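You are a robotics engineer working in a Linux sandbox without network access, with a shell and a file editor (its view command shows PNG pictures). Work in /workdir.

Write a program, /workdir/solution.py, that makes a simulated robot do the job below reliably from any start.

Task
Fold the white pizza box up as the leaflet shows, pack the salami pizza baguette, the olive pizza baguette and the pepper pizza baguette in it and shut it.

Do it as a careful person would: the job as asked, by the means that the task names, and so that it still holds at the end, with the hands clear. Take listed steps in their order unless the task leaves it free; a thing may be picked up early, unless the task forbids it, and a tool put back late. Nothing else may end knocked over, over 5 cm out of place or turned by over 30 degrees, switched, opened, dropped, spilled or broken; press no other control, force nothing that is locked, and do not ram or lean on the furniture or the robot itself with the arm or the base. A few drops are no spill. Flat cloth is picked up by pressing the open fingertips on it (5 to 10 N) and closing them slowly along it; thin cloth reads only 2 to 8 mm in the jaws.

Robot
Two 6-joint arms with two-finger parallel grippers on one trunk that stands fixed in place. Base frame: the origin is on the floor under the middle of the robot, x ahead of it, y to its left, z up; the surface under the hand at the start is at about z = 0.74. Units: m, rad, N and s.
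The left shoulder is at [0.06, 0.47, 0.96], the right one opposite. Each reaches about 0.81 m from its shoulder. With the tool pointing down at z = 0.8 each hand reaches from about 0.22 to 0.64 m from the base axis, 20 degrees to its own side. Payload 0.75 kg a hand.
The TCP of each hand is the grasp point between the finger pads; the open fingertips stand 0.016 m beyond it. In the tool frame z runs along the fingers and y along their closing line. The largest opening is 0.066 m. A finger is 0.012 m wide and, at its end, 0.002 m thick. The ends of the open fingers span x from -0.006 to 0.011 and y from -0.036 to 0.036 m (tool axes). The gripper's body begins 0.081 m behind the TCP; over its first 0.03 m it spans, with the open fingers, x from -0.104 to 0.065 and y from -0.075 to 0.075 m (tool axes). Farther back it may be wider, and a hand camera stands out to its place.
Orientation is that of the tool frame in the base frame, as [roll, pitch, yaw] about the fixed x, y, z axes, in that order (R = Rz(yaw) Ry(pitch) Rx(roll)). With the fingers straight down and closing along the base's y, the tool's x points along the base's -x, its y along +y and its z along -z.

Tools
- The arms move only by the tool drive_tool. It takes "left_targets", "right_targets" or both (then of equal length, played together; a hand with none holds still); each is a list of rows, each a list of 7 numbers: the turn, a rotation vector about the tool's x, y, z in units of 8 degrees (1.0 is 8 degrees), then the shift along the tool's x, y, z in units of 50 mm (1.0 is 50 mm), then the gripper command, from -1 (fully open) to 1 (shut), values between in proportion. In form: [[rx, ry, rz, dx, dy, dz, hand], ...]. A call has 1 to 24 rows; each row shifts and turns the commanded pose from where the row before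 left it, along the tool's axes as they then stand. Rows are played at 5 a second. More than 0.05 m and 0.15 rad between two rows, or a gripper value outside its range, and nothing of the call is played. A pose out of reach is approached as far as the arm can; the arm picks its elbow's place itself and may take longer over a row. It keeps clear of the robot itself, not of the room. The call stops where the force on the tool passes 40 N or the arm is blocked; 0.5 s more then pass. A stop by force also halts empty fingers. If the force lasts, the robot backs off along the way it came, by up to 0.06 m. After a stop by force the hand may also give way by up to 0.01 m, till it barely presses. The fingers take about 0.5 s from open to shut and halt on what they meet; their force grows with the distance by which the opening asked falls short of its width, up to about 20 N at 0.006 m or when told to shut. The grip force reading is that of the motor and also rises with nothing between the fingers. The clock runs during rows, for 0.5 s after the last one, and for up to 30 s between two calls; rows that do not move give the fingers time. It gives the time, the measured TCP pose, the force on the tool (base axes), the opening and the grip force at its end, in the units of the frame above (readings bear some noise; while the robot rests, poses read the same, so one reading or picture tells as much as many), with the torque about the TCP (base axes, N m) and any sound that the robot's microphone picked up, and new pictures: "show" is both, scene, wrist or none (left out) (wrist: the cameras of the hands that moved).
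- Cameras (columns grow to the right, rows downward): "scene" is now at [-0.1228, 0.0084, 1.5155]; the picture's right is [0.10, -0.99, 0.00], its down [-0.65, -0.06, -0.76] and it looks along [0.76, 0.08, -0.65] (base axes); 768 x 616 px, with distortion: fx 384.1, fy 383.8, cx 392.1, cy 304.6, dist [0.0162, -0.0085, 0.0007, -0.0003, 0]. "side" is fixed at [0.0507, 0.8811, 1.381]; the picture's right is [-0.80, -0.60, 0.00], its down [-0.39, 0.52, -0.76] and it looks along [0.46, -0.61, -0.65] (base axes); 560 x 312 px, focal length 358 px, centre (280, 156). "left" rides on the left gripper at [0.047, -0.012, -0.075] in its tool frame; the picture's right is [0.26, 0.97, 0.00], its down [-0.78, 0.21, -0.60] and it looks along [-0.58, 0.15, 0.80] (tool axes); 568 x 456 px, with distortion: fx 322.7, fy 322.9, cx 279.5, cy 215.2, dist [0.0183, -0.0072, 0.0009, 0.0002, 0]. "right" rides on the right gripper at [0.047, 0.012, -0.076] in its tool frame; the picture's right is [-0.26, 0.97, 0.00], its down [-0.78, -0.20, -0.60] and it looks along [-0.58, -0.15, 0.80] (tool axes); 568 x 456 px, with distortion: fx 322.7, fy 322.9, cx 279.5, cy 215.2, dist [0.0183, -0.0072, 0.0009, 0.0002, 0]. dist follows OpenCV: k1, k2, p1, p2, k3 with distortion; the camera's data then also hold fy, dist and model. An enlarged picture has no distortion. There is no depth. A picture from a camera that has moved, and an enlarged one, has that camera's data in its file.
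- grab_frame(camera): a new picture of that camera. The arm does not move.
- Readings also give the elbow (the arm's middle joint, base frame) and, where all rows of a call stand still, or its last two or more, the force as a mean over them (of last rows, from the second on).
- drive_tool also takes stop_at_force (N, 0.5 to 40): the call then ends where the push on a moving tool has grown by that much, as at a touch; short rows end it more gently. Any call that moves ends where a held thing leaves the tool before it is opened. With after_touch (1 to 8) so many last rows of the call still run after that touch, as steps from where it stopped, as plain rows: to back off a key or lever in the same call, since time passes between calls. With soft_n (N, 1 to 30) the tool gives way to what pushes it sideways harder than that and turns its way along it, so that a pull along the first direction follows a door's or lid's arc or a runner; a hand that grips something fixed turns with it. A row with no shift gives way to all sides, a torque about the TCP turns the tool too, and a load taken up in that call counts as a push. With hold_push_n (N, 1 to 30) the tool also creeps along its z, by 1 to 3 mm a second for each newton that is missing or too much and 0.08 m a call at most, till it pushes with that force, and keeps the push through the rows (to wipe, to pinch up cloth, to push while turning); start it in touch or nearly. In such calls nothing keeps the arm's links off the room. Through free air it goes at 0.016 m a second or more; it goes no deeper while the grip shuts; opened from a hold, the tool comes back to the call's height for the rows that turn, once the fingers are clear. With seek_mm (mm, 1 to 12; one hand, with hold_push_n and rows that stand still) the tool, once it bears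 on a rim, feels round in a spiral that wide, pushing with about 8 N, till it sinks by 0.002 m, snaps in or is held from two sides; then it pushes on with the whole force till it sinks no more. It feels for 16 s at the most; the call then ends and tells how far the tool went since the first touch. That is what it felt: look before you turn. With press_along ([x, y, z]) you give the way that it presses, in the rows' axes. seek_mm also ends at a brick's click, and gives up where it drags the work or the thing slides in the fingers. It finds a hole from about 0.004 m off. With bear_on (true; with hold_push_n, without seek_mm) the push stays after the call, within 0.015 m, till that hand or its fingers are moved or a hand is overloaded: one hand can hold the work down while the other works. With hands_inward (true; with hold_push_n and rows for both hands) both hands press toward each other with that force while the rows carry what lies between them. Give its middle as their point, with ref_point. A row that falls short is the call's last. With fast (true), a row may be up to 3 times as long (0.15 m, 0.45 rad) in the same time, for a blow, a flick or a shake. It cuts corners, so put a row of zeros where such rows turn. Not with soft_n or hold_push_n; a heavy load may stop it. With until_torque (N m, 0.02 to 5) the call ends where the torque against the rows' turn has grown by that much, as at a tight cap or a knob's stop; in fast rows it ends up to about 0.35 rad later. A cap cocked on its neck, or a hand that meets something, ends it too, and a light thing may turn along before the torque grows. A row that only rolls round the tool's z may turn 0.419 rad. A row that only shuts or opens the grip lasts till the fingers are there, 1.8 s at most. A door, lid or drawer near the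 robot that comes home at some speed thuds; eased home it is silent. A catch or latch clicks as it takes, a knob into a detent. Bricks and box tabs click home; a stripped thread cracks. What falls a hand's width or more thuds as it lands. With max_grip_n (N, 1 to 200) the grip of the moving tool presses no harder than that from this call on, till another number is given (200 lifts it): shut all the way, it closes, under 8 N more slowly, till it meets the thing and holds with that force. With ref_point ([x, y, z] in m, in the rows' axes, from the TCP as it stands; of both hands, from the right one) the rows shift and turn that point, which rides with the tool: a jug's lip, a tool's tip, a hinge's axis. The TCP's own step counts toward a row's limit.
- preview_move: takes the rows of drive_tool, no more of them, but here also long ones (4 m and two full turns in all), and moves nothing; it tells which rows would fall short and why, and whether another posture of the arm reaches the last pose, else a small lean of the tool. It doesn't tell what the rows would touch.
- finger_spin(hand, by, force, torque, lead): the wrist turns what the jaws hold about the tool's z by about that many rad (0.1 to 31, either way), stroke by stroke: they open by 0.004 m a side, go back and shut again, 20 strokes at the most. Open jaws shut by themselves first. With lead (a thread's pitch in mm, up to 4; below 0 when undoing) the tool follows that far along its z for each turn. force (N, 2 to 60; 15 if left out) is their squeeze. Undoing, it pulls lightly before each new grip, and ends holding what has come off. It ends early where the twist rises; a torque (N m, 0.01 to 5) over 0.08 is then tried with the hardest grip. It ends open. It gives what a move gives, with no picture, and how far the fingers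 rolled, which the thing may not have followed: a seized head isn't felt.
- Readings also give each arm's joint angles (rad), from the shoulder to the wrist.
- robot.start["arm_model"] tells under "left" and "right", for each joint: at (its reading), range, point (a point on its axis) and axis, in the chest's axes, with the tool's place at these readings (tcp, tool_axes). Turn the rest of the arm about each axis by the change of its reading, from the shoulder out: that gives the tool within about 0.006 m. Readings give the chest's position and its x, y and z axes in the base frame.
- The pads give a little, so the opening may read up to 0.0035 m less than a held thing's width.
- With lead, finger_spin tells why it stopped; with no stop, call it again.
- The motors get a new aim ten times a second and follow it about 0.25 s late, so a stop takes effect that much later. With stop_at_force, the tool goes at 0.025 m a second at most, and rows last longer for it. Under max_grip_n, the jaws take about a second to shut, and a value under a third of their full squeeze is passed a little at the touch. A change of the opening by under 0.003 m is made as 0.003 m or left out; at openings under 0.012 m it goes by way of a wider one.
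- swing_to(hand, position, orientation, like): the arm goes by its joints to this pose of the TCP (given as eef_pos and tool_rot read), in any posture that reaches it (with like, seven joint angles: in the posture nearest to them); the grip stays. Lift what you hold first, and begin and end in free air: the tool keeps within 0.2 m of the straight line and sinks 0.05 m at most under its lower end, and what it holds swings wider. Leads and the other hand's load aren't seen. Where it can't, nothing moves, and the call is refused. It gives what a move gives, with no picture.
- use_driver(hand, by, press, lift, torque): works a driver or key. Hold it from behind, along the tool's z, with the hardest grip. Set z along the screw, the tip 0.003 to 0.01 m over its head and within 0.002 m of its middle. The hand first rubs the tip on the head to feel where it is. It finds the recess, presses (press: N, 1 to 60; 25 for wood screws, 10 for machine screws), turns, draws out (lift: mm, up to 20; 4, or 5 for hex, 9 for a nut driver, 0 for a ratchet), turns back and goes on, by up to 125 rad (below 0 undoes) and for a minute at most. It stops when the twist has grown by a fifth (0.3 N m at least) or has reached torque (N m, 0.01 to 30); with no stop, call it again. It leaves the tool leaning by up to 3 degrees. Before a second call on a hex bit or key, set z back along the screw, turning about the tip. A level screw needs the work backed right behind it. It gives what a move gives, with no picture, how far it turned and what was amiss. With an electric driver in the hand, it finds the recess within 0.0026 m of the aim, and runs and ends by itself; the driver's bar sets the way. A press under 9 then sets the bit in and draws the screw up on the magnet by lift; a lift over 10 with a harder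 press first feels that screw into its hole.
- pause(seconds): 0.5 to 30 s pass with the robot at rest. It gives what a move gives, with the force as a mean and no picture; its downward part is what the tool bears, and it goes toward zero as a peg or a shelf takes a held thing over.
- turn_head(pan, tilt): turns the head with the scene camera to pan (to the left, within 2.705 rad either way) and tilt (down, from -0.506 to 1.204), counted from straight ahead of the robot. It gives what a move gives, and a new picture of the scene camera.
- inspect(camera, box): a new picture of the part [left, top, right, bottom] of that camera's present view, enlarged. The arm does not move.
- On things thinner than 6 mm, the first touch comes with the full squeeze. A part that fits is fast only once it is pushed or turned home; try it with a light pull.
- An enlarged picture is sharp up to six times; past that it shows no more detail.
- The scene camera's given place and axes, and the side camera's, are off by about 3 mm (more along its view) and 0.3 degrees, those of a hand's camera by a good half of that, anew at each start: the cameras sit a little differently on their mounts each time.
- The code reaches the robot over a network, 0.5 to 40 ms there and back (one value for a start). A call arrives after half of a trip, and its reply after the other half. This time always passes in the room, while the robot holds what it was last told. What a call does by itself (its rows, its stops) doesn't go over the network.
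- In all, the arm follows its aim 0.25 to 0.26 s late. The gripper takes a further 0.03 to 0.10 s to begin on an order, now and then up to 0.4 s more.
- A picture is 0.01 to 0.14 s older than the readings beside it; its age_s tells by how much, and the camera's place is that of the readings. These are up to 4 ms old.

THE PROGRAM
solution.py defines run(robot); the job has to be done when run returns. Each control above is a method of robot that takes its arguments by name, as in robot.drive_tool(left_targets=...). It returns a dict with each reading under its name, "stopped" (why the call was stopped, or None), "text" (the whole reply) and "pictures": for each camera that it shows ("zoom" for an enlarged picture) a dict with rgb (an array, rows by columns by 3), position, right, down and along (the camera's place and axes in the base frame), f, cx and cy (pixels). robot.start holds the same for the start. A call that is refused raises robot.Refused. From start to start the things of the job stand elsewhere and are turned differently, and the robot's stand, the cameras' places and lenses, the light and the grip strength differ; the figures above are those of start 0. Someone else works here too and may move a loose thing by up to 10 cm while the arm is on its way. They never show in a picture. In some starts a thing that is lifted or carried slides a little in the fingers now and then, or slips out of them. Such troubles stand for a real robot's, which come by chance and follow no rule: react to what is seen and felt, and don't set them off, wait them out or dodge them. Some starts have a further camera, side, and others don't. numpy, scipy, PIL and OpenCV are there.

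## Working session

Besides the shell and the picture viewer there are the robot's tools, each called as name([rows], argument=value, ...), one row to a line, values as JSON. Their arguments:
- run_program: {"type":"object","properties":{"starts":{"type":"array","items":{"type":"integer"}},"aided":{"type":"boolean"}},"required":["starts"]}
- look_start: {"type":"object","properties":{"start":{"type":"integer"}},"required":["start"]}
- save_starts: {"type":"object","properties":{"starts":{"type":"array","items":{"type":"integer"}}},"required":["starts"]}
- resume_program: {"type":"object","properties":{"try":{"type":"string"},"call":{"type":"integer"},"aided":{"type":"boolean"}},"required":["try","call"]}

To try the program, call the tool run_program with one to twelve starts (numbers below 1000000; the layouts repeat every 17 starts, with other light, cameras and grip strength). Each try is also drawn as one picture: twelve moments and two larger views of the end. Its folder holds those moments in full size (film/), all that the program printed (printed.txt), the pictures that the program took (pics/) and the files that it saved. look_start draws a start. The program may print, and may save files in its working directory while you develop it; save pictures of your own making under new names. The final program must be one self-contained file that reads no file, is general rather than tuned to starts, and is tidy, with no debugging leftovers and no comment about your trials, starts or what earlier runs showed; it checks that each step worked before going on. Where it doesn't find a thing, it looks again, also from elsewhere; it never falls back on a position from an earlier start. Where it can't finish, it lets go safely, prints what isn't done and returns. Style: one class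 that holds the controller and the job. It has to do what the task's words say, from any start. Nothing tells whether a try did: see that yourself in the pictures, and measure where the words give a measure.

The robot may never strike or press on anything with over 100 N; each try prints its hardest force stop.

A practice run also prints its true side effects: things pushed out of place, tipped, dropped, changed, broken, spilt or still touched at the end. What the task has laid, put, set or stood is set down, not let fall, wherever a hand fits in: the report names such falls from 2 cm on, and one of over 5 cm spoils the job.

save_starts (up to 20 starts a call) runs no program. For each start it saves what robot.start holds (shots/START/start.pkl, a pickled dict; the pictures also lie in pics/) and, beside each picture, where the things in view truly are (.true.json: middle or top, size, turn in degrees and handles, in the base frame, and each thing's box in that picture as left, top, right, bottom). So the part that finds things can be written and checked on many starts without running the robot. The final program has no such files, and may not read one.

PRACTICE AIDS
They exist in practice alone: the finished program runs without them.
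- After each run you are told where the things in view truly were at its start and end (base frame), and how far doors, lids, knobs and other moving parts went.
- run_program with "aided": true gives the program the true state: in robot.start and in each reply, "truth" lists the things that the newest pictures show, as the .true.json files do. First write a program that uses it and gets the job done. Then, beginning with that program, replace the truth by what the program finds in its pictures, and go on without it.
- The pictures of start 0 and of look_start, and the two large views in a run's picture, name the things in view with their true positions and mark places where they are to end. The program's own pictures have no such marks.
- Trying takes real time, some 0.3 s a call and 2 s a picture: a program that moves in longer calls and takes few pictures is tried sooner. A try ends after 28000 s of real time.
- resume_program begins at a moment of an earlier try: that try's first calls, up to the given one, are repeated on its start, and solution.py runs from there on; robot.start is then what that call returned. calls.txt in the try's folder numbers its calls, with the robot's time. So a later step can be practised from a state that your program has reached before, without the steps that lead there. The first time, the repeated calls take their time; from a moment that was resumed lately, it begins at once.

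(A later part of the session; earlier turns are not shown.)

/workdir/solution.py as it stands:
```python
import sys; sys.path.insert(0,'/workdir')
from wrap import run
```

run_program(starts=[170,172,173,174,176,177,178,179], aided=true)

```text
start 170: the program ran to its end; ended at 1706 s after 719 calls; force stops 0; side effects: none; picture: runs/087_start170/film.png
truly, at the start (base frame, m): white pizza box middle [0.511, 0.233, 0.741], turned 8.0 degrees; salami pizza baguette middle [0.472, -0.099, 0.754], turned -87.0 degrees; white pizza box inside top [0.51, 0.234, 0.743], turned 8.0 degrees; olive pizza baguette middle [0.552, -0.1, 0.754], turned -89.0 degrees; pepper pizza baguette middle [0.632, -0.102, 0.754], turned -91.0 degrees; white pizza box left side middle [0.381, 0.215, 0.741], turned to 0.0 degrees (shut 90.0, open 0.0); white pizza box left back ear middle [0.363, 0.344, 0.741], turned to 0.0 degrees (shut 90.0, open 0.0); white pizza box left front ear middle [0.399, 0.083, 0.741], turned to -0.0 degrees (shut 90.0, open 0.0); baking tray middle [0.552, -0.1, 0.746], turned -89.0 degrees; white pizza box back wall middle [0.493, 0.363, 0.741], turned to -0.0 degrees (shut 90.0, open 0.0); white pizza box left lid wing middle [0.355, 0.474, 0.741], turned to 0.0 degrees (shut 90.0, open 0.0); white pizza box front wall middle [0.529, 0.103, 0.741], turned to -0.0 degrees (shut 90.0, open 0.0); white pizza box inner wall middle [0.536, 0.048, 0.741], turned to 0.0 degrees (shut 90.0, open 0.0); white pizza box wall top middle [0.532, 0.075, 0.741], turned to -0.0 degrees (shut 90.0, open 0.0); white pizza box lid middle [0.475, 0.487, 0.741], turned to 0.0 degrees (shut 90.0, open 0.0); blue t-shirt middle [0.54, -0.395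, 0.779], its own corners (two of the hem, then the upper outer ends) [[0.459, -0.39, 0.746], [0.535, -0.372, 0.745], [0.556, -0.493, 0.745], [0.479, -0.322, 0.747]], the middle of its top edge [0.632, -0.448, 0.746], 17% lying open
truly, at the end (base frame, m): white pizza box middle [0.468, 0.167, 0.741], turned -2.0 degrees; salami pizza baguette middle [0.529, 0.158, 0.753], turned -95.0 degrees; white pizza box inside top [0.468, 0.169, 0.743], turned -2.0 degrees; olive pizza baguette middle [0.402, 0.169, 0.753], turned -87.0 degrees; pepper pizza baguette middle [0.464, 0.168, 0.753], turned -92.0 degrees; blue t-shirt middle [0.54, -0.395, 0.779], its own corners (two of the hem, then the upper outer ends) [[0.459, -0.39, 0.746], [0.535, -0.372, 0.745], [0.556, -0.493, 0.745], [0.479, -0.322, 0.747]], the middle of its top edge [0.632, -0.448, 0.746], 17% lying open; white tub middle [0.531, -0.405, 0.777], turned -90.0 degrees; green shorts middle [0.527, 0.867, 0.777], its own corners (two of the hem, then the upper outer ends) [[0.475, 0.876, 0.745], [0.48, 0.759, 0.745], [0.588, 0.744, 0.747], [0.615, 0.894, 0.747]], the middle of its top edge [0.543, 0.789, 0.745], 18% lying open
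truly, parts that move: white pizza box left side turns from 90 (shut) to 0 (open) degrees: 0 at the start, 0 to 141.3 on the way, 89.4 at the end; white pizza box left back ear turns from 90 (shut) to 0 (open) degrees: 0 at the start, -11.7 to 150.3 on the way, 92.3 at the end; white pizza box left front ear turns from 90 (shut) to 0 (open) degrees: -0 at the start, -11.4 to 149.2 on the way, 89.6 at the end; white pizza box back wall turns from 90 (shut) to 0 (open) degrees: -0 at the start, -0.6 to 90.6 on the way, 90.5 at the end; white pizza box left lid wing turns from 90 (shut) to 0 (open) degrees: 0 at the start, -5.9 to 143.4 on the way, 87.9 at the end; white pizza box front wall turns from 90 (shut) to 0 (open) degrees: -0 at the start, -0.2 to 90.6 on the way, 89.4 at the end; white pizza box inner wall turns from 90 (shut) to 0 (open) degrees: 0 at the start, 0 to 109.3 on the way, 90.5 at the end; white pizza box wall top turns from 90 (shut) to 0 (open) degrees: -0 at the start, -0.2 to 97.4 on the way, 88.7 at the end
Trying to raise the near side wall: the left hand doesn't hold the card.
Trying to pack the salami baguette: the held thing left the tool.
The box is folded, packed and shut.

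start 172: the program ran to its end; ended at 1671 s after 702 calls; force stops 0; side effects: none; picture: runs/087_start172/film.png
truly, at the start (base frame, m): white pizza box middle [0.461, 0.281, 0.741], turned -3.0 degrees; salami pizza baguette middle [0.536, -0.107, 0.754], turned 87.0 degrees; white pizza box inside top [0.461, 0.283, 0.743], turned -3.0 degrees; olive pizza baguette middle [0.456, -0.097, 0.754], turned 85.0 degrees; pepper pizza baguette middle [0.377, -0.086, 0.754], turned 83.0 degrees; white pizza box left side middle [0.33, 0.287, 0.741], turned to 0.0 degrees (shut 90.0, open 0.0); white pizza box back wall middle [0.467, 0.412, 0.741], turned to 0.0 degrees (shut 90.0, open 0.0); white pizza box left back ear middle [0.336, 0.418, 0.741], turned to 0.0 degrees (shut 90.0, open 0.0); white pizza box front wall middle [0.455, 0.15, 0.741], turned to -0.0 degrees (shut 90.0, open 0.0); white pizza box right side middle [0.592, 0.275, 0.741], turned to 0.0 degrees (shut 90.0, open 0.0); white pizza box left front ear middle [0.324, 0.155, 0.741], turned to -0.0 degrees (shut 90.0, open 0.0); white pizza box right back ear middle [0.598, 0.406, 0.741], turned to 0.0 degrees (shut 90.0, open 0.0); baking tray middle [0.456, -0.097, 0.746], turned 85.0 degrees; white pizza box wall top middle [0.454, 0.122, 0.741], turned to -0.0 degrees (shut 90.0, open 0.0); white pizza box lid middle [0.472, 0.538, 0.741], turned to 0.0 degrees (shut 90.0, open 0.0); white pizza box left lid wing middle [0.351, 0.547, 0.741], turned to 0.0 degrees (shut 90.0, open 0.0)
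truly, at the end (base frame, m): white pizza box middle [0.414, 0.178, 0.741], turned 0.0 degrees; salami pizza baguette middle [0.479, 0.178, 0.753], turned 91.0 degrees; white pizza box inside top [0.414, 0.179, 0.743], turned 0.0 degrees; olive pizza baguette middle [0.342, 0.199, 0.753], turned 81.0 degrees; pepper pizza baguette middle [0.411, 0.177, 0.753], turned -90.0 degrees; blue t-shirt middle [0.49, -0.395, 0.779], its own corners (two of the hem, then the upper outer ends) [[0.409, -0.39, 0.746], [0.485, -0.372, 0.745], [0.506, -0.493, 0.745], [0.429, -0.322, 0.747]], the middle of its top edge [0.582, -0.448, 0.746], 17% lying open; white tub middle [0.481, -0.405, 0.777], turned -90.0 degrees; green shorts middle [0.477, 0.867, 0.777], its own corners (two of the hem, then the upper outer ends) [[0.425, 0.876, 0.745], [0.43, 0.759, 0.745], [0.538, 0.744, 0.747], [0.565, 0.894, 0.747]], the middle of its top edge [0.493, 0.789, 0.745], 18% lying open; red tub middle [0.476, 0.858, 0.777], turned -90.0 degrees; white pizza box left back ear middle [0.334, 0.28, 0.766], turned to 89.9 degrees (shut 90.0, open 0.0)
truly, parts that move: white pizza box left side turns from 90 (shut) to 0 (open) degrees: 0 at the start, 0 to 142.2 on the way, 89.4 at the end; white pizza box back wall turns from 90 (shut) to 0 (open) degrees: 0 at the start, -0.7 to 90.5 on the way, 90.4 at the end; white pizza box left back ear turns from 90 (shut) to 0 (open) degrees: 0 at the start, -13.6 to 150.2 on the way, 89.9 at the end; white pizza box front wall turns from 90 (shut) to 0 (open) degrees: -0 at the start, -0.2 to 90.5 on the way, 89.4 at the end; white pizza box right side turns from 90 (shut) to 0 (open) degrees: 0 at the start, 0 to 143.9 on the way, 89.4 at the end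; white pizza box left front ear turns from 90 (shut) to 0 (open) degrees: -0 at the start, -13.3 to 146.8 on the way, 89.6 at the end; white pizza box right back ear turns from 90 (shut) to 0 (open) degrees: 0 at the start, -18.6 to 151 on the way, 89.9 at the end; white pizza box wall top turns from 90 (shut) to 0 (open) degrees: -0 at the start, -0.1 to 97.2 on the way, 90.5 at the end
Trying to pack the pepper baguette: the held thing left the tool.
Trying to pack the pepper baguette: the baguette isn't in the hand.
The box is folded, packed and shut.

start 173: the program ran to its end; ended at 1710 s after 751 calls; force stops 0; side effects: baguette olive broken; picture: runs/087_start173/film.png
truly, at the start (base frame, m): white pizza box middle [0.459, 0.186, 0.741], turned -13.0 degrees; salami pizza baguette middle [0.436, -0.161, 0.754], turned -95.0 degrees; white pizza box inside top [0.459, 0.187, 0.743], turned -13.0 degrees; olive pizza baguette middle [0.515, -0.174, 0.754], turned -97.0 degrees; pepper pizza baguette middle [0.594, -0.187, 0.754], turned -99.0 degrees; white pizza box left front ear middle [0.302, 0.085, 0.741], turned to -0.0 degrees (shut 90.0, open 0.0); white pizza box front wall middle [0.43, 0.058, 0.741], turned to -0.0 degrees (shut 90.0, open 0.0); white pizza box wall top middle [0.424, 0.03, 0.741], turned to -0.0 degrees (shut 90.0, open 0.0); white pizza box left side middle [0.331, 0.214, 0.741], turned to 0.0 degrees (shut 90.0, open 0.0); white pizza box inner wall middle [0.418, 0.004, 0.741], turned to 0.0 degrees (shut 90.0, open 0.0); baking tray middle [0.515, -0.174, 0.746], turned -97.0 degrees; blue t-shirt middle [0.49, -0.445, 0.779], its own corners (two of the hem, then the upper outer ends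) [[0.409, -0.44, 0.746], [0.485, -0.422, 0.745], [0.506, -0.543, 0.745], [0.429, -0.372, 0.747]], the middle of its top edge [0.582, -0.498, 0.746], 17% lying open; white tub middle [0.481, -0.455, 0.777], turned -90.0 degrees; white pizza box right front ear middle [0.558, 0.028, 0.741], turned to -0.0 degrees (shut 90.0, open 0.0); white pizza box left back ear middle [0.36, 0.342, 0.741], turned to 0.0 degrees (shut 90.0, open 0.0); white pizza box right side middle [0.587, 0.157, 0.741], turned to 0.0 degrees (shut 90.0, open 0.0)
truly, at the end (base frame, m): white pizza box middle [0.424, 0.143, 0.741], turned -3.0 degrees; salami pizza baguette middle [0.484, 0.147, 0.753], turned 84.0 degrees; white pizza box inside top [0.424, 0.145, 0.743], turned -3.0 degrees; olive pizza baguette middle [0.36, 0.135, 0.751], turned -88.0 degrees; pepper pizza baguette middle [0.421, 0.143, 0.753], turned -91.0 degrees; blue t-shirt middle [0.49, -0.445, 0.779], its own corners (two of the hem, then the upper outer ends) [[0.409, -0.44, 0.746], [0.485, -0.422, 0.745], [0.506, -0.543, 0.745], [0.429, -0.372, 0.747]], the middle of its top edge [0.582, -0.498, 0.746], 17% lying open; white tub middle [0.481, -0.455, 0.777], turned -90.0 degrees; green shorts middle [0.477, 0.817, 0.777], its own corners (two of the hem, then the upper outer ends) [[0.425, 0.826, 0.745], [0.43, 0.709, 0.745], [0.538, 0.694, 0.747], [0.565, 0.844, 0.747]], the middle of its top edge [0.493, 0.739, 0.745], 18% lying open; red tub middle [0.476, 0.808, 0.777], turned -90.0 degrees
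truly, parts that move: white pizza box left front ear turns from 90 (shut) to 0 (open) degrees: -0 at the start, -13.1 to 148.2 on the way, 89.6 at the end; white pizza box front wall turns from 90 (shut) to 0 (open) degrees: -0 at the start, -0.3 to 90.6 on the way, 89.4 at the end; white pizza box wall top turns from 90 (shut) to 0 (open) degrees: -0 at the start, -0.2 to 97.3 on the way, 87 at the end; white pizza box left side turns from 90 (shut) to 0 (open) degrees: 0 at the start, 0 to 142.1 on the way, 89.5 at the end; white pizza box inner wall turns from 90 (shut) to 0 (open) degrees: 0 at the start, 0 to 109.3 on the way, 92.1 at the end; white pizza box right front ear turns from 90 (shut) to 0 (open) degrees: -0 at the start, -16.7 to 139.6 on the way, 89.6 at the end; white pizza box left back ear turns from 90 (shut) to 0 (open) degrees: 0 at the start, -13.4 to 150 on the way, 90 at the end; white pizza box right side turns from 90 (shut) to 0 (open) degrees: 0 at the start, 0 to 143.3 on the way, 89.5 at the end
Trying to pack the salami baguette: the held thing left the tool.
Trying to pack the olive baguette: the arm was stopped: stopped in row 7 (left hand): the held thing left the tool; the commanded pose is now the measured one.
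The box is folded, packed and shut.

start 174: the program ran to its end; ended at 1615 s after 666 calls; force stops 0; side effects: none; picture: runs/087_start174/film.png
truly, at the start (base frame, m): white pizza box middle [0.505, 0.224, 0.741], turned -8.0 degrees; salami pizza baguette middle [0.416, -0.107, 0.754], turned -87.0 degrees; white pizza box inside top [0.505, 0.225, 0.743], turned -8.0 degrees; olive pizza baguette middle [0.496, -0.108, 0.754], turned -89.0 degrees; pepper pizza baguette middle [0.576, -0.11, 0.754], turned -91.0 degrees; baking tray middle [0.496, -0.108, 0.746], turned -89.0 degrees; white pizza box left front ear middle [0.356, 0.112, 0.741], turned to -0.0 degrees (shut 90.0, open 0.0); white pizza box inner wall middle [0.477, 0.039, 0.741], turned to 0.0 degrees (shut 90.0, open 0.0); white pizza box left side middle [0.375, 0.243, 0.741], turned to 0.0 degrees (shut 90.0, open 0.0); white pizza box wall top middle [0.481, 0.066, 0.741], turned to -0.0 degrees (shut 90.0, open 0.0); white pizza box front wall middle [0.485, 0.094, 0.741], turned to -0.0 degrees (shut 90.0, open 0.0); white pizza box left back ear middle [0.394, 0.372, 0.741], turned to 0.0 degrees (shut 90.0, open 0.0); blue t-shirt middle [0.49, -0.395, 0.779], its own corners (two of the hem, then the upper outer ends) [[0.409, -0.39, 0.746], [0.485, -0.372, 0.745], [0.506, -0.493, 0.745], [0.429, -0.322, 0.747]], the middle of its top edge [0.582, -0.448, 0.746], 17% lying open; white pizza box right front ear middle [0.615, 0.073, 0.741], turned to -0.0 degrees (shut 90.0, open 0.0); white tub middle [0.481, -0.405, 0.777], turned -90.0 degrees; white pizza box back wall middle [0.524, 0.354, 0.741], turned to -0.0 degrees (shut 90.0, open 0.0)
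truly, at the end (base frame, m): white pizza box middle [0.423, 0.172, 0.741], turned -1.0 degrees; salami pizza baguette middle [0.485, 0.169, 0.753], turned -94.0 degrees; white pizza box inside top [0.423, 0.174, 0.743], turned -1.0 degrees; olive pizza baguette middle [0.358, 0.179, 0.753], turned -87.0 degrees; pepper pizza baguette middle [0.423, 0.171, 0.753], turned -90.0 degrees; blue t-shirt middle [0.49, -0.395, 0.779], its own corners (two of the hem, then the upper outer ends) [[0.409, -0.39, 0.746], [0.485, -0.372, 0.745], [0.506, -0.493, 0.745], [0.429, -0.322, 0.747]], the middle of its top edge [0.582, -0.448, 0.746], 17% lying open; white tub middle [0.481, -0.405, 0.777], turned -90.0 degrees; green shorts middle [0.477, 0.867, 0.777], its own corners (two of the hem, then the upper outer ends) [[0.425, 0.876, 0.745], [0.43, 0.759, 0.745], [0.538, 0.744, 0.747], [0.565, 0.894, 0.747]], the middle of its top edge [0.493, 0.789, 0.745], 18% lying open; red tub middle [0.476, 0.858, 0.777], turned -90.0 degrees; white pizza box left back ear middle [0.346, 0.277, 0.766], turned to 91.4 degrees (shut 90.0, open 0.0)
truly, parts that move: white pizza box left front ear turns from 90 (shut) to 0 (open) degrees: -0 at the start, -11.2 to 151.5 on the way, 89.6 at the end; white pizza box inner wall turns from 90 (shut) to 0 (open) degrees: 0 at the start, 0 to 109.3 on the way, 91.1 at the end; white pizza box left side turns from 90 (shut) to 0 (open) degrees: 0 at the start, 0 to 141.2 on the way, 89.4 at the end; white pizza box wall top turns from 90 (shut) to 0 (open) degrees: -0 at the start, -0.1 to 97.2 on the way, 88.1 at the end; white pizza box front wall turns from 90 (shut) to 0 (open) degrees: -0 at the start, -0.5 to 90.7 on the way, 89.4 at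 the end; white pizza box left back ear turns from 90 (shut) to 0 (open) degrees: 0 at the start, -11.5 to 150.5 on the way, 91.4 at the end; white pizza box right front ear turns from 90 (shut) to 0 (open) degrees: -0 at the start, -17.5 to 143.7 on the way, 89.6 at the end; white pizza box back wall turns from 90 (shut) to 0 (open) degrees: -0 at the start, -0.6 to 90.5 on the way, 90.4 at the end
Trying to pack the olive baguette: the held thing left the tool.
The box is folded, packed and shut.

start 176: the program ran to its end; ended at 1614 s after 685 calls; force stops 0; side effects: none; picture: runs/087_start176/film.png
truly, at the start (base frame, m): white pizza box middle [0.462, 0.227, 0.741], turned 19.0 degrees; salami pizza baguette middle [0.414, -0.111, 0.754], turned -88.0 degrees; white pizza box inside top [0.462, 0.228, 0.743], turned 19.0 degrees; olive pizza baguette middle [0.494, -0.113, 0.754], turned -90.0 degrees; pepper pizza baguette middle [0.574, -0.116, 0.754], turned -92.0 degrees; baking tray middle [0.494, -0.113, 0.746], turned -90.0 degrees; white pizza box left front ear middle [0.38, 0.059, 0.741], turned to 0.0 degrees (shut 90.0, open 0.0); white pizza box back wall middle [0.421, 0.351, 0.741], turned to -0.0 degrees (shut 90.0, open 0.0); white pizza box left side middle [0.338, 0.185, 0.741], turned to 0.0 degrees (shut 90.0, open 0.0); white pizza box left back ear middle [0.297, 0.309, 0.741], turned to 0.0 degrees (shut 90.0, open 0.0); white pizza box right side middle [0.587, 0.268, 0.741], turned to 0.0 degrees (shut 90.0, open 0.0); white pizza box right back ear middle [0.545, 0.392, 0.741], turned to 0.0 degrees (shut 90.0, open 0.0); white pizza box inner wall middle [0.521, 0.05, 0.741], turned to 0.0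 degrees (shut 90.0, open 0.0); white pizza box front wall middle [0.504, 0.102, 0.741], turned to -0.0 degrees (shut 90.0, open 0.0); white pizza box wall top middle [0.513, 0.076, 0.741], turned to -0.0 degrees (shut 90.0, open 0.0); white pizza box lid middle [0.38, 0.47, 0.741], turned to -0.0 degrees (shut 90.0, open 0.0)
truly, at the end (base frame, m): white pizza box middle [0.417, 0.174, 0.741], turned -1.0 degrees; salami pizza baguette middle [0.479, 0.175, 0.753], turned -95.0 degrees; white pizza box inside top [0.417, 0.176, 0.743], turned -1.0 degrees; olive pizza baguette middle [0.35, 0.17, 0.753], turned -81.0 degrees; pepper pizza baguette middle [0.413, 0.173, 0.753], turned -91.0 degrees; blue t-shirt middle [0.49, -0.395, 0.779], its own corners (two of the hem, then the upper outer ends) [[0.409, -0.39, 0.746], [0.485, -0.372, 0.745], [0.506, -0.493, 0.745], [0.429, -0.322, 0.747]], the middle of its top edge [0.582, -0.448, 0.746], 17% lying open; white tub middle [0.481, -0.405, 0.777], turned -90.0 degrees; green shorts middle [0.477, 0.867, 0.777], its own corners (two of the hem, then the upper outer ends) [[0.425, 0.876, 0.745], [0.43, 0.759, 0.745], [0.538, 0.744, 0.747], [0.565, 0.894, 0.747]], the middle of its top edge [0.493, 0.789, 0.745], 18% lying open; red tub middle [0.476, 0.858, 0.777], turned -90.0 degrees; white pizza box left back ear middle [0.34, 0.279, 0.766], turned to 91.2 degrees (shut 90.0, open 0.0)
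truly, parts that move: white pizza box left front ear turns from 90 (shut) to 0 (open) degrees: 0 at the start, -13.9 to 152.4 on the way, 89.6 at the end; white pizza box back wall turns from 90 (shut) to 0 (open) degrees: -0 at the start, -0.7 to 90.5 on the way, 90.5 at the end; white pizza box left side turns from 90 (shut) to 0 (open) degrees: 0 at the start, 0 to 142.5 on the way, 89.3 at the end; white pizza box left back ear turns from 90 (shut) to 0 (open) degrees: 0 at the start, -14.2 to 150.7 on the way, 91.2 at the end; white pizza box right side turns from 90 (shut) to 0 (open) degrees: 0 at the start, 0 to 143.3 on the way, 89.3 at the end; white pizza box right back ear turns from 90 (shut) to 0 (open) degrees: 0 at the start, -17.2 to 150.2 on the way, 91.2 at the end; white pizza box inner wall turns from 90 (shut) to 0 (open) degrees: 0 at the start, 0 to 109.3 on the way, 90.3 at the end; white pizza box front wall turns from 90 (shut) to 0 (open) degrees: -0 at the start, -0.4 to 90.7 on the way, 89.4 at the end
Trying to pack the salami baguette: the held thing left the tool.
The box is folded, packed and shut.

start 177: the program ran to its end; ended at 1598 s after 674 calls; force stops 0; side effects: baguette olive was dropped, not set down; olive pizza baguette was let fall 5 cm into its place; picture: runs/087_start177/film.png
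truly, at the start (base frame, m): white pizza box middle [0.522, 0.278, 0.741], turned -16.0 degrees; salami pizza baguette middle [0.427, -0.048, 0.754], turned -94.0 degrees; white pizza box inside top [0.522, 0.279, 0.743], turned -16.0 degrees; olive pizza baguette middle [0.507, -0.059, 0.754], turned -96.0 degrees; pepper pizza baguette middle [0.586, -0.07, 0.754], turned -98.0 degrees; white pizza box left front ear middle [0.36, 0.186, 0.741], turned to -0.0 degrees (shut 90.0, open 0.0); white pizza box left side middle [0.396, 0.313, 0.741], turned to 0.0 degrees (shut 90.0, open 0.0); white pizza box wall top middle [0.479, 0.125, 0.741], turned to -0.0 degrees (shut 90.0, open 0.0); white pizza box inner wall middle [0.471, 0.098, 0.741], turned to 0.0 degrees (shut 90.0, open 0.0); white pizza box front wall middle [0.486, 0.151, 0.741], turned to -0.0 degrees (shut 90.0, open 0.0); baking tray middle [0.507, -0.059, 0.746], turned -96.0 degrees; white pizza box left back ear middle [0.431, 0.439, 0.741], turned to 0.0 degrees (shut 90.0, open 0.0); white pizza box right front ear middle [0.612, 0.115, 0.741], turned to -0.0 degrees (shut 90.0, open 0.0)
truly, at the end (base frame, m): white pizza box middle [0.467, 0.19, 0.741], turned -2.0 degrees; salami pizza baguette middle [0.532, 0.186, 0.753], turned -93.0 degrees; white pizza box inside top [0.468, 0.192, 0.743], turned -2.0 degrees; olive pizza baguette middle [0.404, 0.185, 0.753], turned -85.0 degrees; pepper pizza baguette middle [0.465, 0.189, 0.753], turned -90.0 degrees; white pizza box left back ear middle [0.392, 0.295, 0.766], turned to 93.0 degrees (shut 90.0, open 0.0); blue t-shirt middle [0.54, -0.345, 0.779], its own corners (two of the hem, then the upper outer ends) [[0.459,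 -0.34, 0.746], [0.535, -0.322, 0.745], [0.556, -0.443, 0.745], [0.479, -0.272, 0.747]], the middle of its top edge [0.632, -0.398, 0.746], 17% lying open
truly, parts that move: white pizza box left front ear turns from 90 (shut) to 0 (open) degrees: -0 at the start, -10.9 to 152.2 on the way, 89.6 at the end; white pizza box left side turns from 90 (shut) to 0 (open) degrees: 0 at the start, 0 to 141.1 on the way, 89.4 at the end; white pizza box wall top turns from 90 (shut) to 0 (open) degrees: -0 at the start, -0.2 to 97.5 on the way, 84.4 at the end; white pizza box inner wall turns from 90 (shut) to 0 (open) degrees: 0 at the start, 0 to 109.2 on the way, 94.7 at the end; white pizza box front wall turns from 90 (shut) to 0 (open) degrees: -0 at the start, -0.1 to 90.7 on the way, 89.4 at the end; white pizza box left back ear turns from 90 (shut) to 0 (open) degrees: 0 at the start, -11.2 to 150.6 on the way, 93 at the end; white pizza box right front ear turns from 90 (shut) to 0 (open) degrees: -0 at the start, -16.6 to 138.4 on the way, 89.6 at the end; white pizza box left lid wing turns from 90 (shut) to 0 (open) degrees: 0 at the start, 0 to 145.5 on the way, 87.8 at the end
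Trying to pack the olive baguette: the held thing left the tool.
The box is folded, packed and shut.

start 178: the program ran to its end; ended at 1631 s after 690 calls; force stops 0; side effects: none; picture: runs/087_start178/film.png
truly, at the start (base frame, m): white pizza box middle [0.473, 0.233, 0.741], turned 12.0 degrees; salami pizza baguette middle [0.404, -0.127, 0.754], turned -86.0 degrees; white pizza box inside top [0.472, 0.235, 0.743], turned 12.0 degrees; olive pizza baguette middle [0.484, -0.128, 0.754], turned -88.0 degrees; pepper pizza baguette middle [0.564, -0.129, 0.754], turned -90.0 degrees; white pizza box left side middle [0.345, 0.206, 0.741], turned to 0.0 degrees (shut 90.0, open 0.0); white pizza box left front ear middle [0.372, 0.076, 0.741], turned to -0.0 degrees (shut 90.0, open 0.0); white pizza box left back ear middle [0.317, 0.334, 0.741], turned to 0.0 degrees (shut 90.0, open 0.0); white pizza box front wall middle [0.5, 0.105, 0.741], turned to -0.0 degrees (shut 90.0, open 0.0); white pizza box wall top middle [0.506, 0.078, 0.741], turned to -0.0 degrees (shut 90.0, open 0.0); white pizza box back wall middle [0.445, 0.362, 0.741], turned to -0.0 degrees (shut 90.0, open 0.0); white pizza box inner wall middle [0.512, 0.051, 0.741], turned to 0.0 degrees (shut 90.0, open 0.0); white pizza box right side middle [0.601, 0.261, 0.741], turned to 0.0 degrees (shut 90.0, open 0.0); white pizza box right front ear middle [0.629, 0.131, 0.741], turned to -0.0 degrees (shut 90.0, open 0.0); baking tray middle [0.484, -0.128, 0.746], turned -88.0 degrees; white pizza box left lid wing middle [0.3, 0.463, 0.741], turned to 0.0 degrees (shut 90.0, open 0.0)
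truly, at the end (base frame, m): white pizza box middle [0.416, 0.169, 0.741], turned -1.0 degrees; salami pizza baguette middle [0.478, 0.168, 0.753], turned -96.0 degrees; white pizza box inside top [0.416, 0.171, 0.743], turned -1.0 degrees; olive pizza baguette middle [0.35, 0.171, 0.753], turned -88.0 degrees; pepper pizza baguette middle [0.412, 0.166, 0.753], turned -91.0 degrees; blue t-shirt middle [0.49, -0.395, 0.779], its own corners (two of the hem, then the upper outer ends) [[0.409, -0.39, 0.746], [0.485, -0.372, 0.745], [0.506, -0.493, 0.745], [0.429, -0.322, 0.747]], the middle of its top edge [0.582, -0.448, 0.746], 17% lying open; white tub middle [0.481, -0.405, 0.777], turned -90.0 degrees; green shorts middle [0.477, 0.867, 0.777], its own corners (two of the hem, then the upper outer ends) [[0.425, 0.876, 0.745], [0.43, 0.759, 0.745], [0.538, 0.744, 0.747], [0.565, 0.894, 0.747]], the middle of its top edge [0.493, 0.789, 0.745], 18% lying open; red tub middle [0.476, 0.858, 0.777], turned -90.0 degrees
truly, parts that move: white pizza box left side turns from 90 (shut) to 0 (open) degrees: 0 at the start, 0 to 141 on the way, 89.5 at the end; white pizza box left front ear turns from 90 (shut) to 0 (open) degrees: -0 at the start, -10.8 to 147.4 on the way, 89.6 at the end; white pizza box left back ear turns from 90 (shut) to 0 (open) degrees: 0 at the start, -11.1 to 150.9 on the way, 93 at the end; white pizza box front wall turns from 90 (shut) to 0 (open) degrees: -0 at the start, -0.8 to 90.7 on the way, 89.4 at the end; white pizza box wall top turns from 90 (shut) to 0 (open) degrees: -0 at the start, -0.2 to 97.2 on the way, 86.9 at the end; white pizza box back wall turns from 90 (shut) to 0 (open) degrees: -0 at the start, -0.7 to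 90.6 on the way, 90.6 at the end; white pizza box inner wall turns from 90 (shut) to 0 (open) degrees: 0 at the start, 0 to 109.7 on the way, 92.2 at the end; white pizza box right side turns from 90 (shut) to 0 (open) degrees: 0 at the start, 0 to 143.1 on the way, 89.5 at the end
Trying to pack the pepper baguette: the held thing left the tool.
The box is folded, packed and shut.

start 179: the program ran to its end; ended at 1794 s after 765 calls; force stops 0; side effects: baguette olive broken; picture: runs/087_start179/film.png
truly, at the start (base frame, m): white pizza box middle [0.447, 0.224, 0.741], turned 11.0 degrees; salami pizza baguette middle [0.534, -0.117, 0.754], turned 91.0 degrees; white pizza box inside top [0.446, 0.226, 0.743], turned 11.0 degrees; olive pizza baguette middle [0.454, -0.112, 0.754], turned 89.0 degrees; pepper pizza baguette middle [0.374, -0.108, 0.754], turned 87.0 degrees; baking tray middle [0.454, -0.112, 0.746], turned 89.0 degrees; white pizza box left front ear middle [0.344, 0.069, 0.741], turned to 0.0 degrees (shut 90.0, open 0.0); white pizza box left side middle [0.318, 0.199, 0.741], turned to 0.0 degrees (shut 90.0, open 0.0); white pizza box inner wall middle [0.483, 0.042, 0.741], turned to 0.0 degrees (shut 90.0, open 0.0); white pizza box wall top middle [0.478, 0.068, 0.741], turned to -0.0 degrees (shut 90.0, open 0.0); white pizza box front wall middle [0.472, 0.096, 0.741], turned to -0.0 degrees (shut 90.0, open 0.0); white pizza box left back ear middle [0.293, 0.327, 0.741], turned to 0.0 degrees (shut 90.0, open 0.0); white pizza box back wall middle [0.421, 0.353, 0.741], turned to -0.0 degrees (shut 90.0, open 0.0); blue t-shirt middle [0.49, -0.395, 0.779], its own corners (two of the hem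, then the upper outer ends) [[0.409, -0.39, 0.746], [0.485, -0.372, 0.745], [0.506, -0.493, 0.745], [0.429, -0.322, 0.747]], the middle of its top edge [0.582, -0.448, 0.746], 17% lying open; white pizza box right front ear middle [0.601, 0.12, 0.741], turned to -0.0 degrees (shut 90.0, open 0.0); white tub middle [0.481, -0.405, 0.777], turned -90.0 degrees
truly, at the end (base frame, m): white pizza box middle [0.418, 0.172, 0.741], turned -1.0 degrees; salami pizza baguette middle [0.479, 0.173, 0.753], turned 89.0 degrees; white pizza box inside top [0.418, 0.174, 0.743], turned -1.0 degrees; olive pizza baguette middle [0.354, 0.181, 0.751], turned 86.0 degrees; pepper pizza baguette middle [0.416, 0.169, 0.753], turned 89.0 degrees; blue t-shirt middle [0.49, -0.395, 0.779], its own corners (two of the hem, then the upper outer ends) [[0.409, -0.39, 0.746], [0.485, -0.372, 0.745], [0.506, -0.493, 0.745], [0.429, -0.322, 0.747]], the middle of its top edge [0.582, -0.448, 0.746], 17% lying open; white tub middle [0.481, -0.405, 0.777], turned -90.0 degrees; green shorts middle [0.477, 0.867, 0.777], its own corners (two of the hem, then the upper outer ends) [[0.425, 0.876, 0.745], [0.43, 0.759, 0.745], [0.538, 0.744, 0.747], [0.565, 0.894, 0.747]], the middle of its top edge [0.493, 0.789, 0.745], 18% lying open; red tub middle [0.476, 0.858, 0.777], turned -90.0 degrees
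truly, parts that move: white pizza box left front ear turns from 90 (shut) to 0 (open) degrees: 0 at the start, -11.9 to 143.1 on the way, 89.6 at the end; white pizza box left side turns from 90 (shut) to 0 (open) degrees: 0 at the start, 0 to 141.6 on the way, 89.5 at the end; white pizza box inner wall turns from 90 (shut) to 0 (open) degrees: 0 at the start, -0.1 to 110.4 on the way, 92.5 at the end; white pizza box wall top turns from 90 (shut) to 0 (open) degrees: -0 at the start, -0.3 to 97.4 on the way, 86.6 at the end; white pizza box front wall turns from 90 (shut) to 0 (open) degrees: -0 at the start, -1.3 to 90.6 on the way, 89.4 at the end; white pizza box left back ear turns from 90 (shut) to 0 (open) degrees: 0 at the start, -12.2 to 150.6 on the way, 90.2 at the end; white pizza box back wall turns from 90 (shut) to 0 (open) degrees: -0 at the start, -1.7 to 90.5 on the way, 90.5 at the end; white pizza box right front ear turns from 90 (shut) to 0 (open) degrees: -0 at the start, -17.7 to 135.8 on the way, 89.6 at the end
Trying to pack the salami baguette: the salami baguette is out of reach.
Trying to pack the salami baguette: the arm was stopped: stopped in row 6 (left hand): the held thing left the tool; the commanded pose is now the measured one.
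Trying to pack the olive baguette: the held thing left the tool.
The box is folded, packed and shut.
```

```bash
cd /workdir && cp job.py solution.py && for r in 087_start173 087_start179; do echo "#### $r"; grep -n "== 11\|== 1[2-5]\|INJECT\|MISS\|miss\|lean" runs/$r/log.txt | cut -c1-330 | head -30; done; sed -n 1,200p dev.py | cut -c1-220 | head -150
```

```text
#### 087_start173
481: 448  1207  == 11 pack the salami baguette
541: 499  1291   INJECT slip ['slip', 0, -0.12]
545: 503  1296   INJECTED {'salami pizza baguette': ([-0.041, -0.152, 0.039], -126.0, 30), 'olive pizza baguette': ([-0.022, -0.233, 0.014], -98.0, 0), 'pepper pizza baguette': ([0.057, -0.249, 0.014], -99.0, 0)}
546: 503  1296  MISS the held thing left the tool < grasp_baguette < pack
628: 579  1418  == 12 pack the olive baguette
644: 592  1439  MISS the arm was stopped: stopped in row 7 (left hand): the held thing left the tool; the commanded pose is now the measured one < play < play < follow < shift < grasp_baguette < grasp_baguette < pack
679: 628  1494  == 13 pack the pepper baguette
720: 667  1555  == 14 put the tray back
740: 689  1595  == 15 shut the lid
#### 087_start179
500: 470  1295  == 11 pack the salami baguette
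545: 506  1355  MISS the salami baguette is out of reach < pack
604: 556  1440  MISS the arm was stopped: stopped in row 6 (left hand): the held thing left the tool; the commanded pose is now the measured one < play < play < follow < shift < grasp_baguette < grasp_baguette < pack
639: 592  1496  == 12 pack the olive baguette
652: 603  1515   INJECT slip ['slip', 1, -0.1]
656: 607  1520   INJECTED {'salami pizza baguette': ([0.046, 0.0, 0.013], 94.0, 0), 'olive pizza baguette': ([-0.055, -0.153, 0.038], 89.0, 28), 'pepper pizza baguette': ([-0.125, -0.205, 0.014], 88.0, 0)}
657: 607  1520  MISS the held thing left the tool < grasp_baguette < pack
692: 642  1576  == 13 pack the pepper baguette
740: 688  1644  == 14 put the tray back
757: 706  1679  == 15 shut the lid
import numpy as np, json, cv2, time, kin
from scipy.spatial.transform import Rotation as Rot
from boxm import *
np.set_printoptions(precision=1,suppress=True,linewidth=170)
DOWN=np.diag([-1.,1,-1])
def Rz(a): return Rot.from_euler('z',a,degrees=True).as_matrix()
def Ry(a): return Rot.from_euler('y',a,degrees=True).as_matrix()
def Rx(a): return Rot.from_euler('x',a,degrees=True).as_matrix()
def sind(a): return np.sin(np.radians(a))
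def cosd(a): return np.cos(np.radians(a))
def V(*a): return np.array(a,float)
def grip(w): return float(np.clip(1-2*w/0.066,-1,1))
SHORT={'left side':'LS','right side':'RS','left front ear':'LF','right front ear':'RF','left back ear':'LB','right back ear':'RB','front wall':'FW','wall top':'WT','inner wall':'IW','back wall':'BW','lid':'LID','left lid
class Dev:
    def __init__(s,robot):
        s.r=robot; s.last=robot.start; s.cmd={}; s.g={}; s.T={}; s.bias={}; s.f=open('log.txt','w'); s.n=0
        s.cam=dict(robot.start.get('pictures') or {})
        for h in ('left','right'):
            s.cmd[h]=s.pose(h); s.bias[h]=(np.zeros(3),np.eye(3)); s.g[h]=grip(s.last[h+'_grip_width'])
        s.take(robot.start)
    def log(s,*a): print(*a,file=s.f,flush=True)
    def take(s,r):
        if 'left_eef_pos' in r: s.last=r
        for t in r.get('truth') or []: s.T[t['name']]=t
        s.seen=[t['name'] for t in r.get('truth') or []]
        for k,p in (r.get('pictures') or {}).items(): s.cam[k]=p
        return r
    def box(s): s.c,s.B=true_box({k:v for k,v in s.T.items() if k in s.seen or k=='white pizza box'}); return s.c,s.B
    def pose(s,h):
        return np.array(s.last[h+'_eef_pos']),Rot.from_euler('xyz',s.last[h+'_tool_rot']).as_matrix()
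    def true(s,h):
        p,R=s.pose(h);b,D=s.bias[h];return p+b,D@R
    def rows(s,h,poses):
        p,R=s.cmd[h];out=[]
        for q,Q,g in poses:
            out.append([*(Rot.from_matrix(R.T@Q).as_rotvec()/np.radians(8)),*(R.T@(q-p)/0.05),g]);p,R=q,Q
            j=kin.ik(h,q,Q)
            if j is None or j[2]<0.3 or j[4]<0.15 or j[4]>2.15 or abs(j[5])>3.0 or j[1]>1.2: s.log('!! IK',h,q*1000,j if j is None else np.degrees(j))
        s.cmd[h]=(p,R);s.g[h]=g
        return [[float(x) for x in r] for r in out]
    def interp(s,h,keys,step=0.03,astep=0.12):
        p,R=s.cmd[h];g0=s.g[h];out=[]
        for q,Q,g in keys:
            q=np.array(q,float);Q=R if Q is None else Q;g=g0 if g is None else g
            w=Rot.from_matrix(R.T@Q).as_rotvec()
            n=int(max(1,np.ceil(np.linalg.norm(q-p)/step),np.ceil(np.linalg.norm(w)/astep)))
            out+=[(p+(q-p)*k/n,R@Rot.from_rotvec(w*k/n).as_matrix(),g0+(g-g0)*k/n) for k in range(1,n+1)]
            p,R,g0=q,Q,g
        return out
    def play(s,h,poses,**kw):
        for i in range(0,len(poses),24):
            k=dict(kw)
            if i+24<len(poses): k.pop('show',None)
            s.take(s.r.drive_tool(**{h+'_targets':s.rows(h,poses[i:i+24])},**k))
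            if s.last['stopped']:
                s.log('STOP',s.last['stopped'])
                s.cmd[h]=s.pose(h);break
        extra=[l for l in s.last['text'].split('\n') if not l.startswith(('left_','right_','time_s','chest','head pan','left joints','right joints','stops so'))]
        if extra: s.log('   text:',extra)
        return s.last
    def go(s,h,q,Q=None,g=None,step=0.03,**kw): return s.play(h,s.interp(h,[(q,Q,g)],step),**kw)
    # box frame: P is the point `pt` of the tool (default: middle of the finger ends)
    def tocmd(s,h,P,Q,pt=(0.002,0,0.016)):
        b,D=s.bias[h];R=s.B@Q;return s.c+s.B@np.array(P)-R@np.array(pt)-b,D.T@R
    def bpath(s,h,keys,pt=(0.002,0,0.016),step=0.03,astep=0.12,off=None,**kw):
        K=[]
        for P,Q,w in keys:
            p,R=s.tocmd(h,P,Q,pt)
            if off is not None: p=p+off[0];R=off[1]@R
            K.append((p,R,None if w is None else grip(w)))
        s.aim=s.tocmd(h,P,Q,pt)
        return s.play(h,s.interp(h,K,step,astep),**kw)
    def bgo(s,h,P,Q,w=None,fix=0,**kw):
        s.bpath(h,[(P,Q,w)],**kw)
        for i in range(fix): s.trim(h)
    def trim(s,h):
        p,R=s.pose(h);a,A=s.aim;c,C=s.cmd[h]
        s.go(h,c+(a-p),A@R.T@C)
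    def off(s,h):
        p,R=s.pose(h);c,C=s.cmd[h];return c-p,C@R.T
    def tip(s,h,pt=(0.002,0,0.016)):
        p,R=s.true(h);return s.B.T@(p+R@np.array(pt)-s.c)
    def rep(s,tag='',h='left'):
        p,R=s.true(h);w=s.last[h+'_grip_width'];b=s.T['white pizza box']
        a=' '.join('%s %.0f'%(v,s.T['white pizza box '+k]['now']) for k,v in SHORT.items() if 'white pizza box '+k in s.seen and abs(s.T['white pizza box '+k]['now'])>0.5)
        s.log(tag,'| t',s.last['time_s'],'y-',s.tip(h,(.002,-w/2,.016))*1000,'y+',s.tip(h,(.002,w/2,.016))*1000,'w %.1f'%(w*1000),'gf',s.last[h+'_gripper_force'],'lag',s.B.T@s.off(h)[0]*1000,'F',s.B.T@s.last[h+'_contact_
    def zoom(s,P=(0,0,0.03),half=80,cam='scene'):
        u,v=project(s.cam[cam],s.c+s.B@np.array(P));H,W=s.cam[cam]['rgb'].shape[:2]
        u=np.clip(u,half,W-half);v=np.clip(v,half*.8,H-half*.8)
        return s.take(s.r.inspect(camera=cam,box=[int(u-half),int(v-half*.8),int(u+half),int(v+half*.8)]))['pictures']['zoom']
    def head(s,pan,tilt): s.take(s.r.turn_head(pan=pan,tilt=tilt))
    def grab(s,cam): return s.take(s.r.grab_frame(camera=cam))['pictures'][cam]
    def calib(s,h,keep=None):
        import cal1
        pic=s.grab(h);m=np.ones(len(cal1.PTS),bool) if keep is None else keep(cal1.PTS)
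        (c1,R1),nin,n,e,sd=cal1.fit(pic,cal1.PTS[m]@s.B.T+s.c,cal1.NRM[m]@s.B.T)
        c0,R0=cam_pose(pic);D=R1@R0.T;p=s.pose(h)[0];s.bias[h]=(c1+D@(p-c0)-p,D)
        s.log('calib',nin,n,sd[:3]*1000,s.bias[h][0]*1000,Rot.from_matrix(D).as_rotvec(degrees=True))
def touch(d,h,force=8,step=0.003,n=14):
    """lower until the upward force reading is `force`"""
    for i in range(n):
        f=d.last[h+'_contact_force'][2]
        if f>force-1 and i>0: break
        d.go(h,d.cmd[h][0]-[0,0,np.clip((force-f)/2000,0.001,step)])
Dev.touch=touch
def regulate(d,h,force=8,tol=2.5):
    f=d.last[h+'_contact_force'][2]
    if abs(f-force)>tol: return V(0,0,np.clip((f-force)/2500,-0.003,0.003))
    return V(0,0,0)
Dev.regulate=regulate
```

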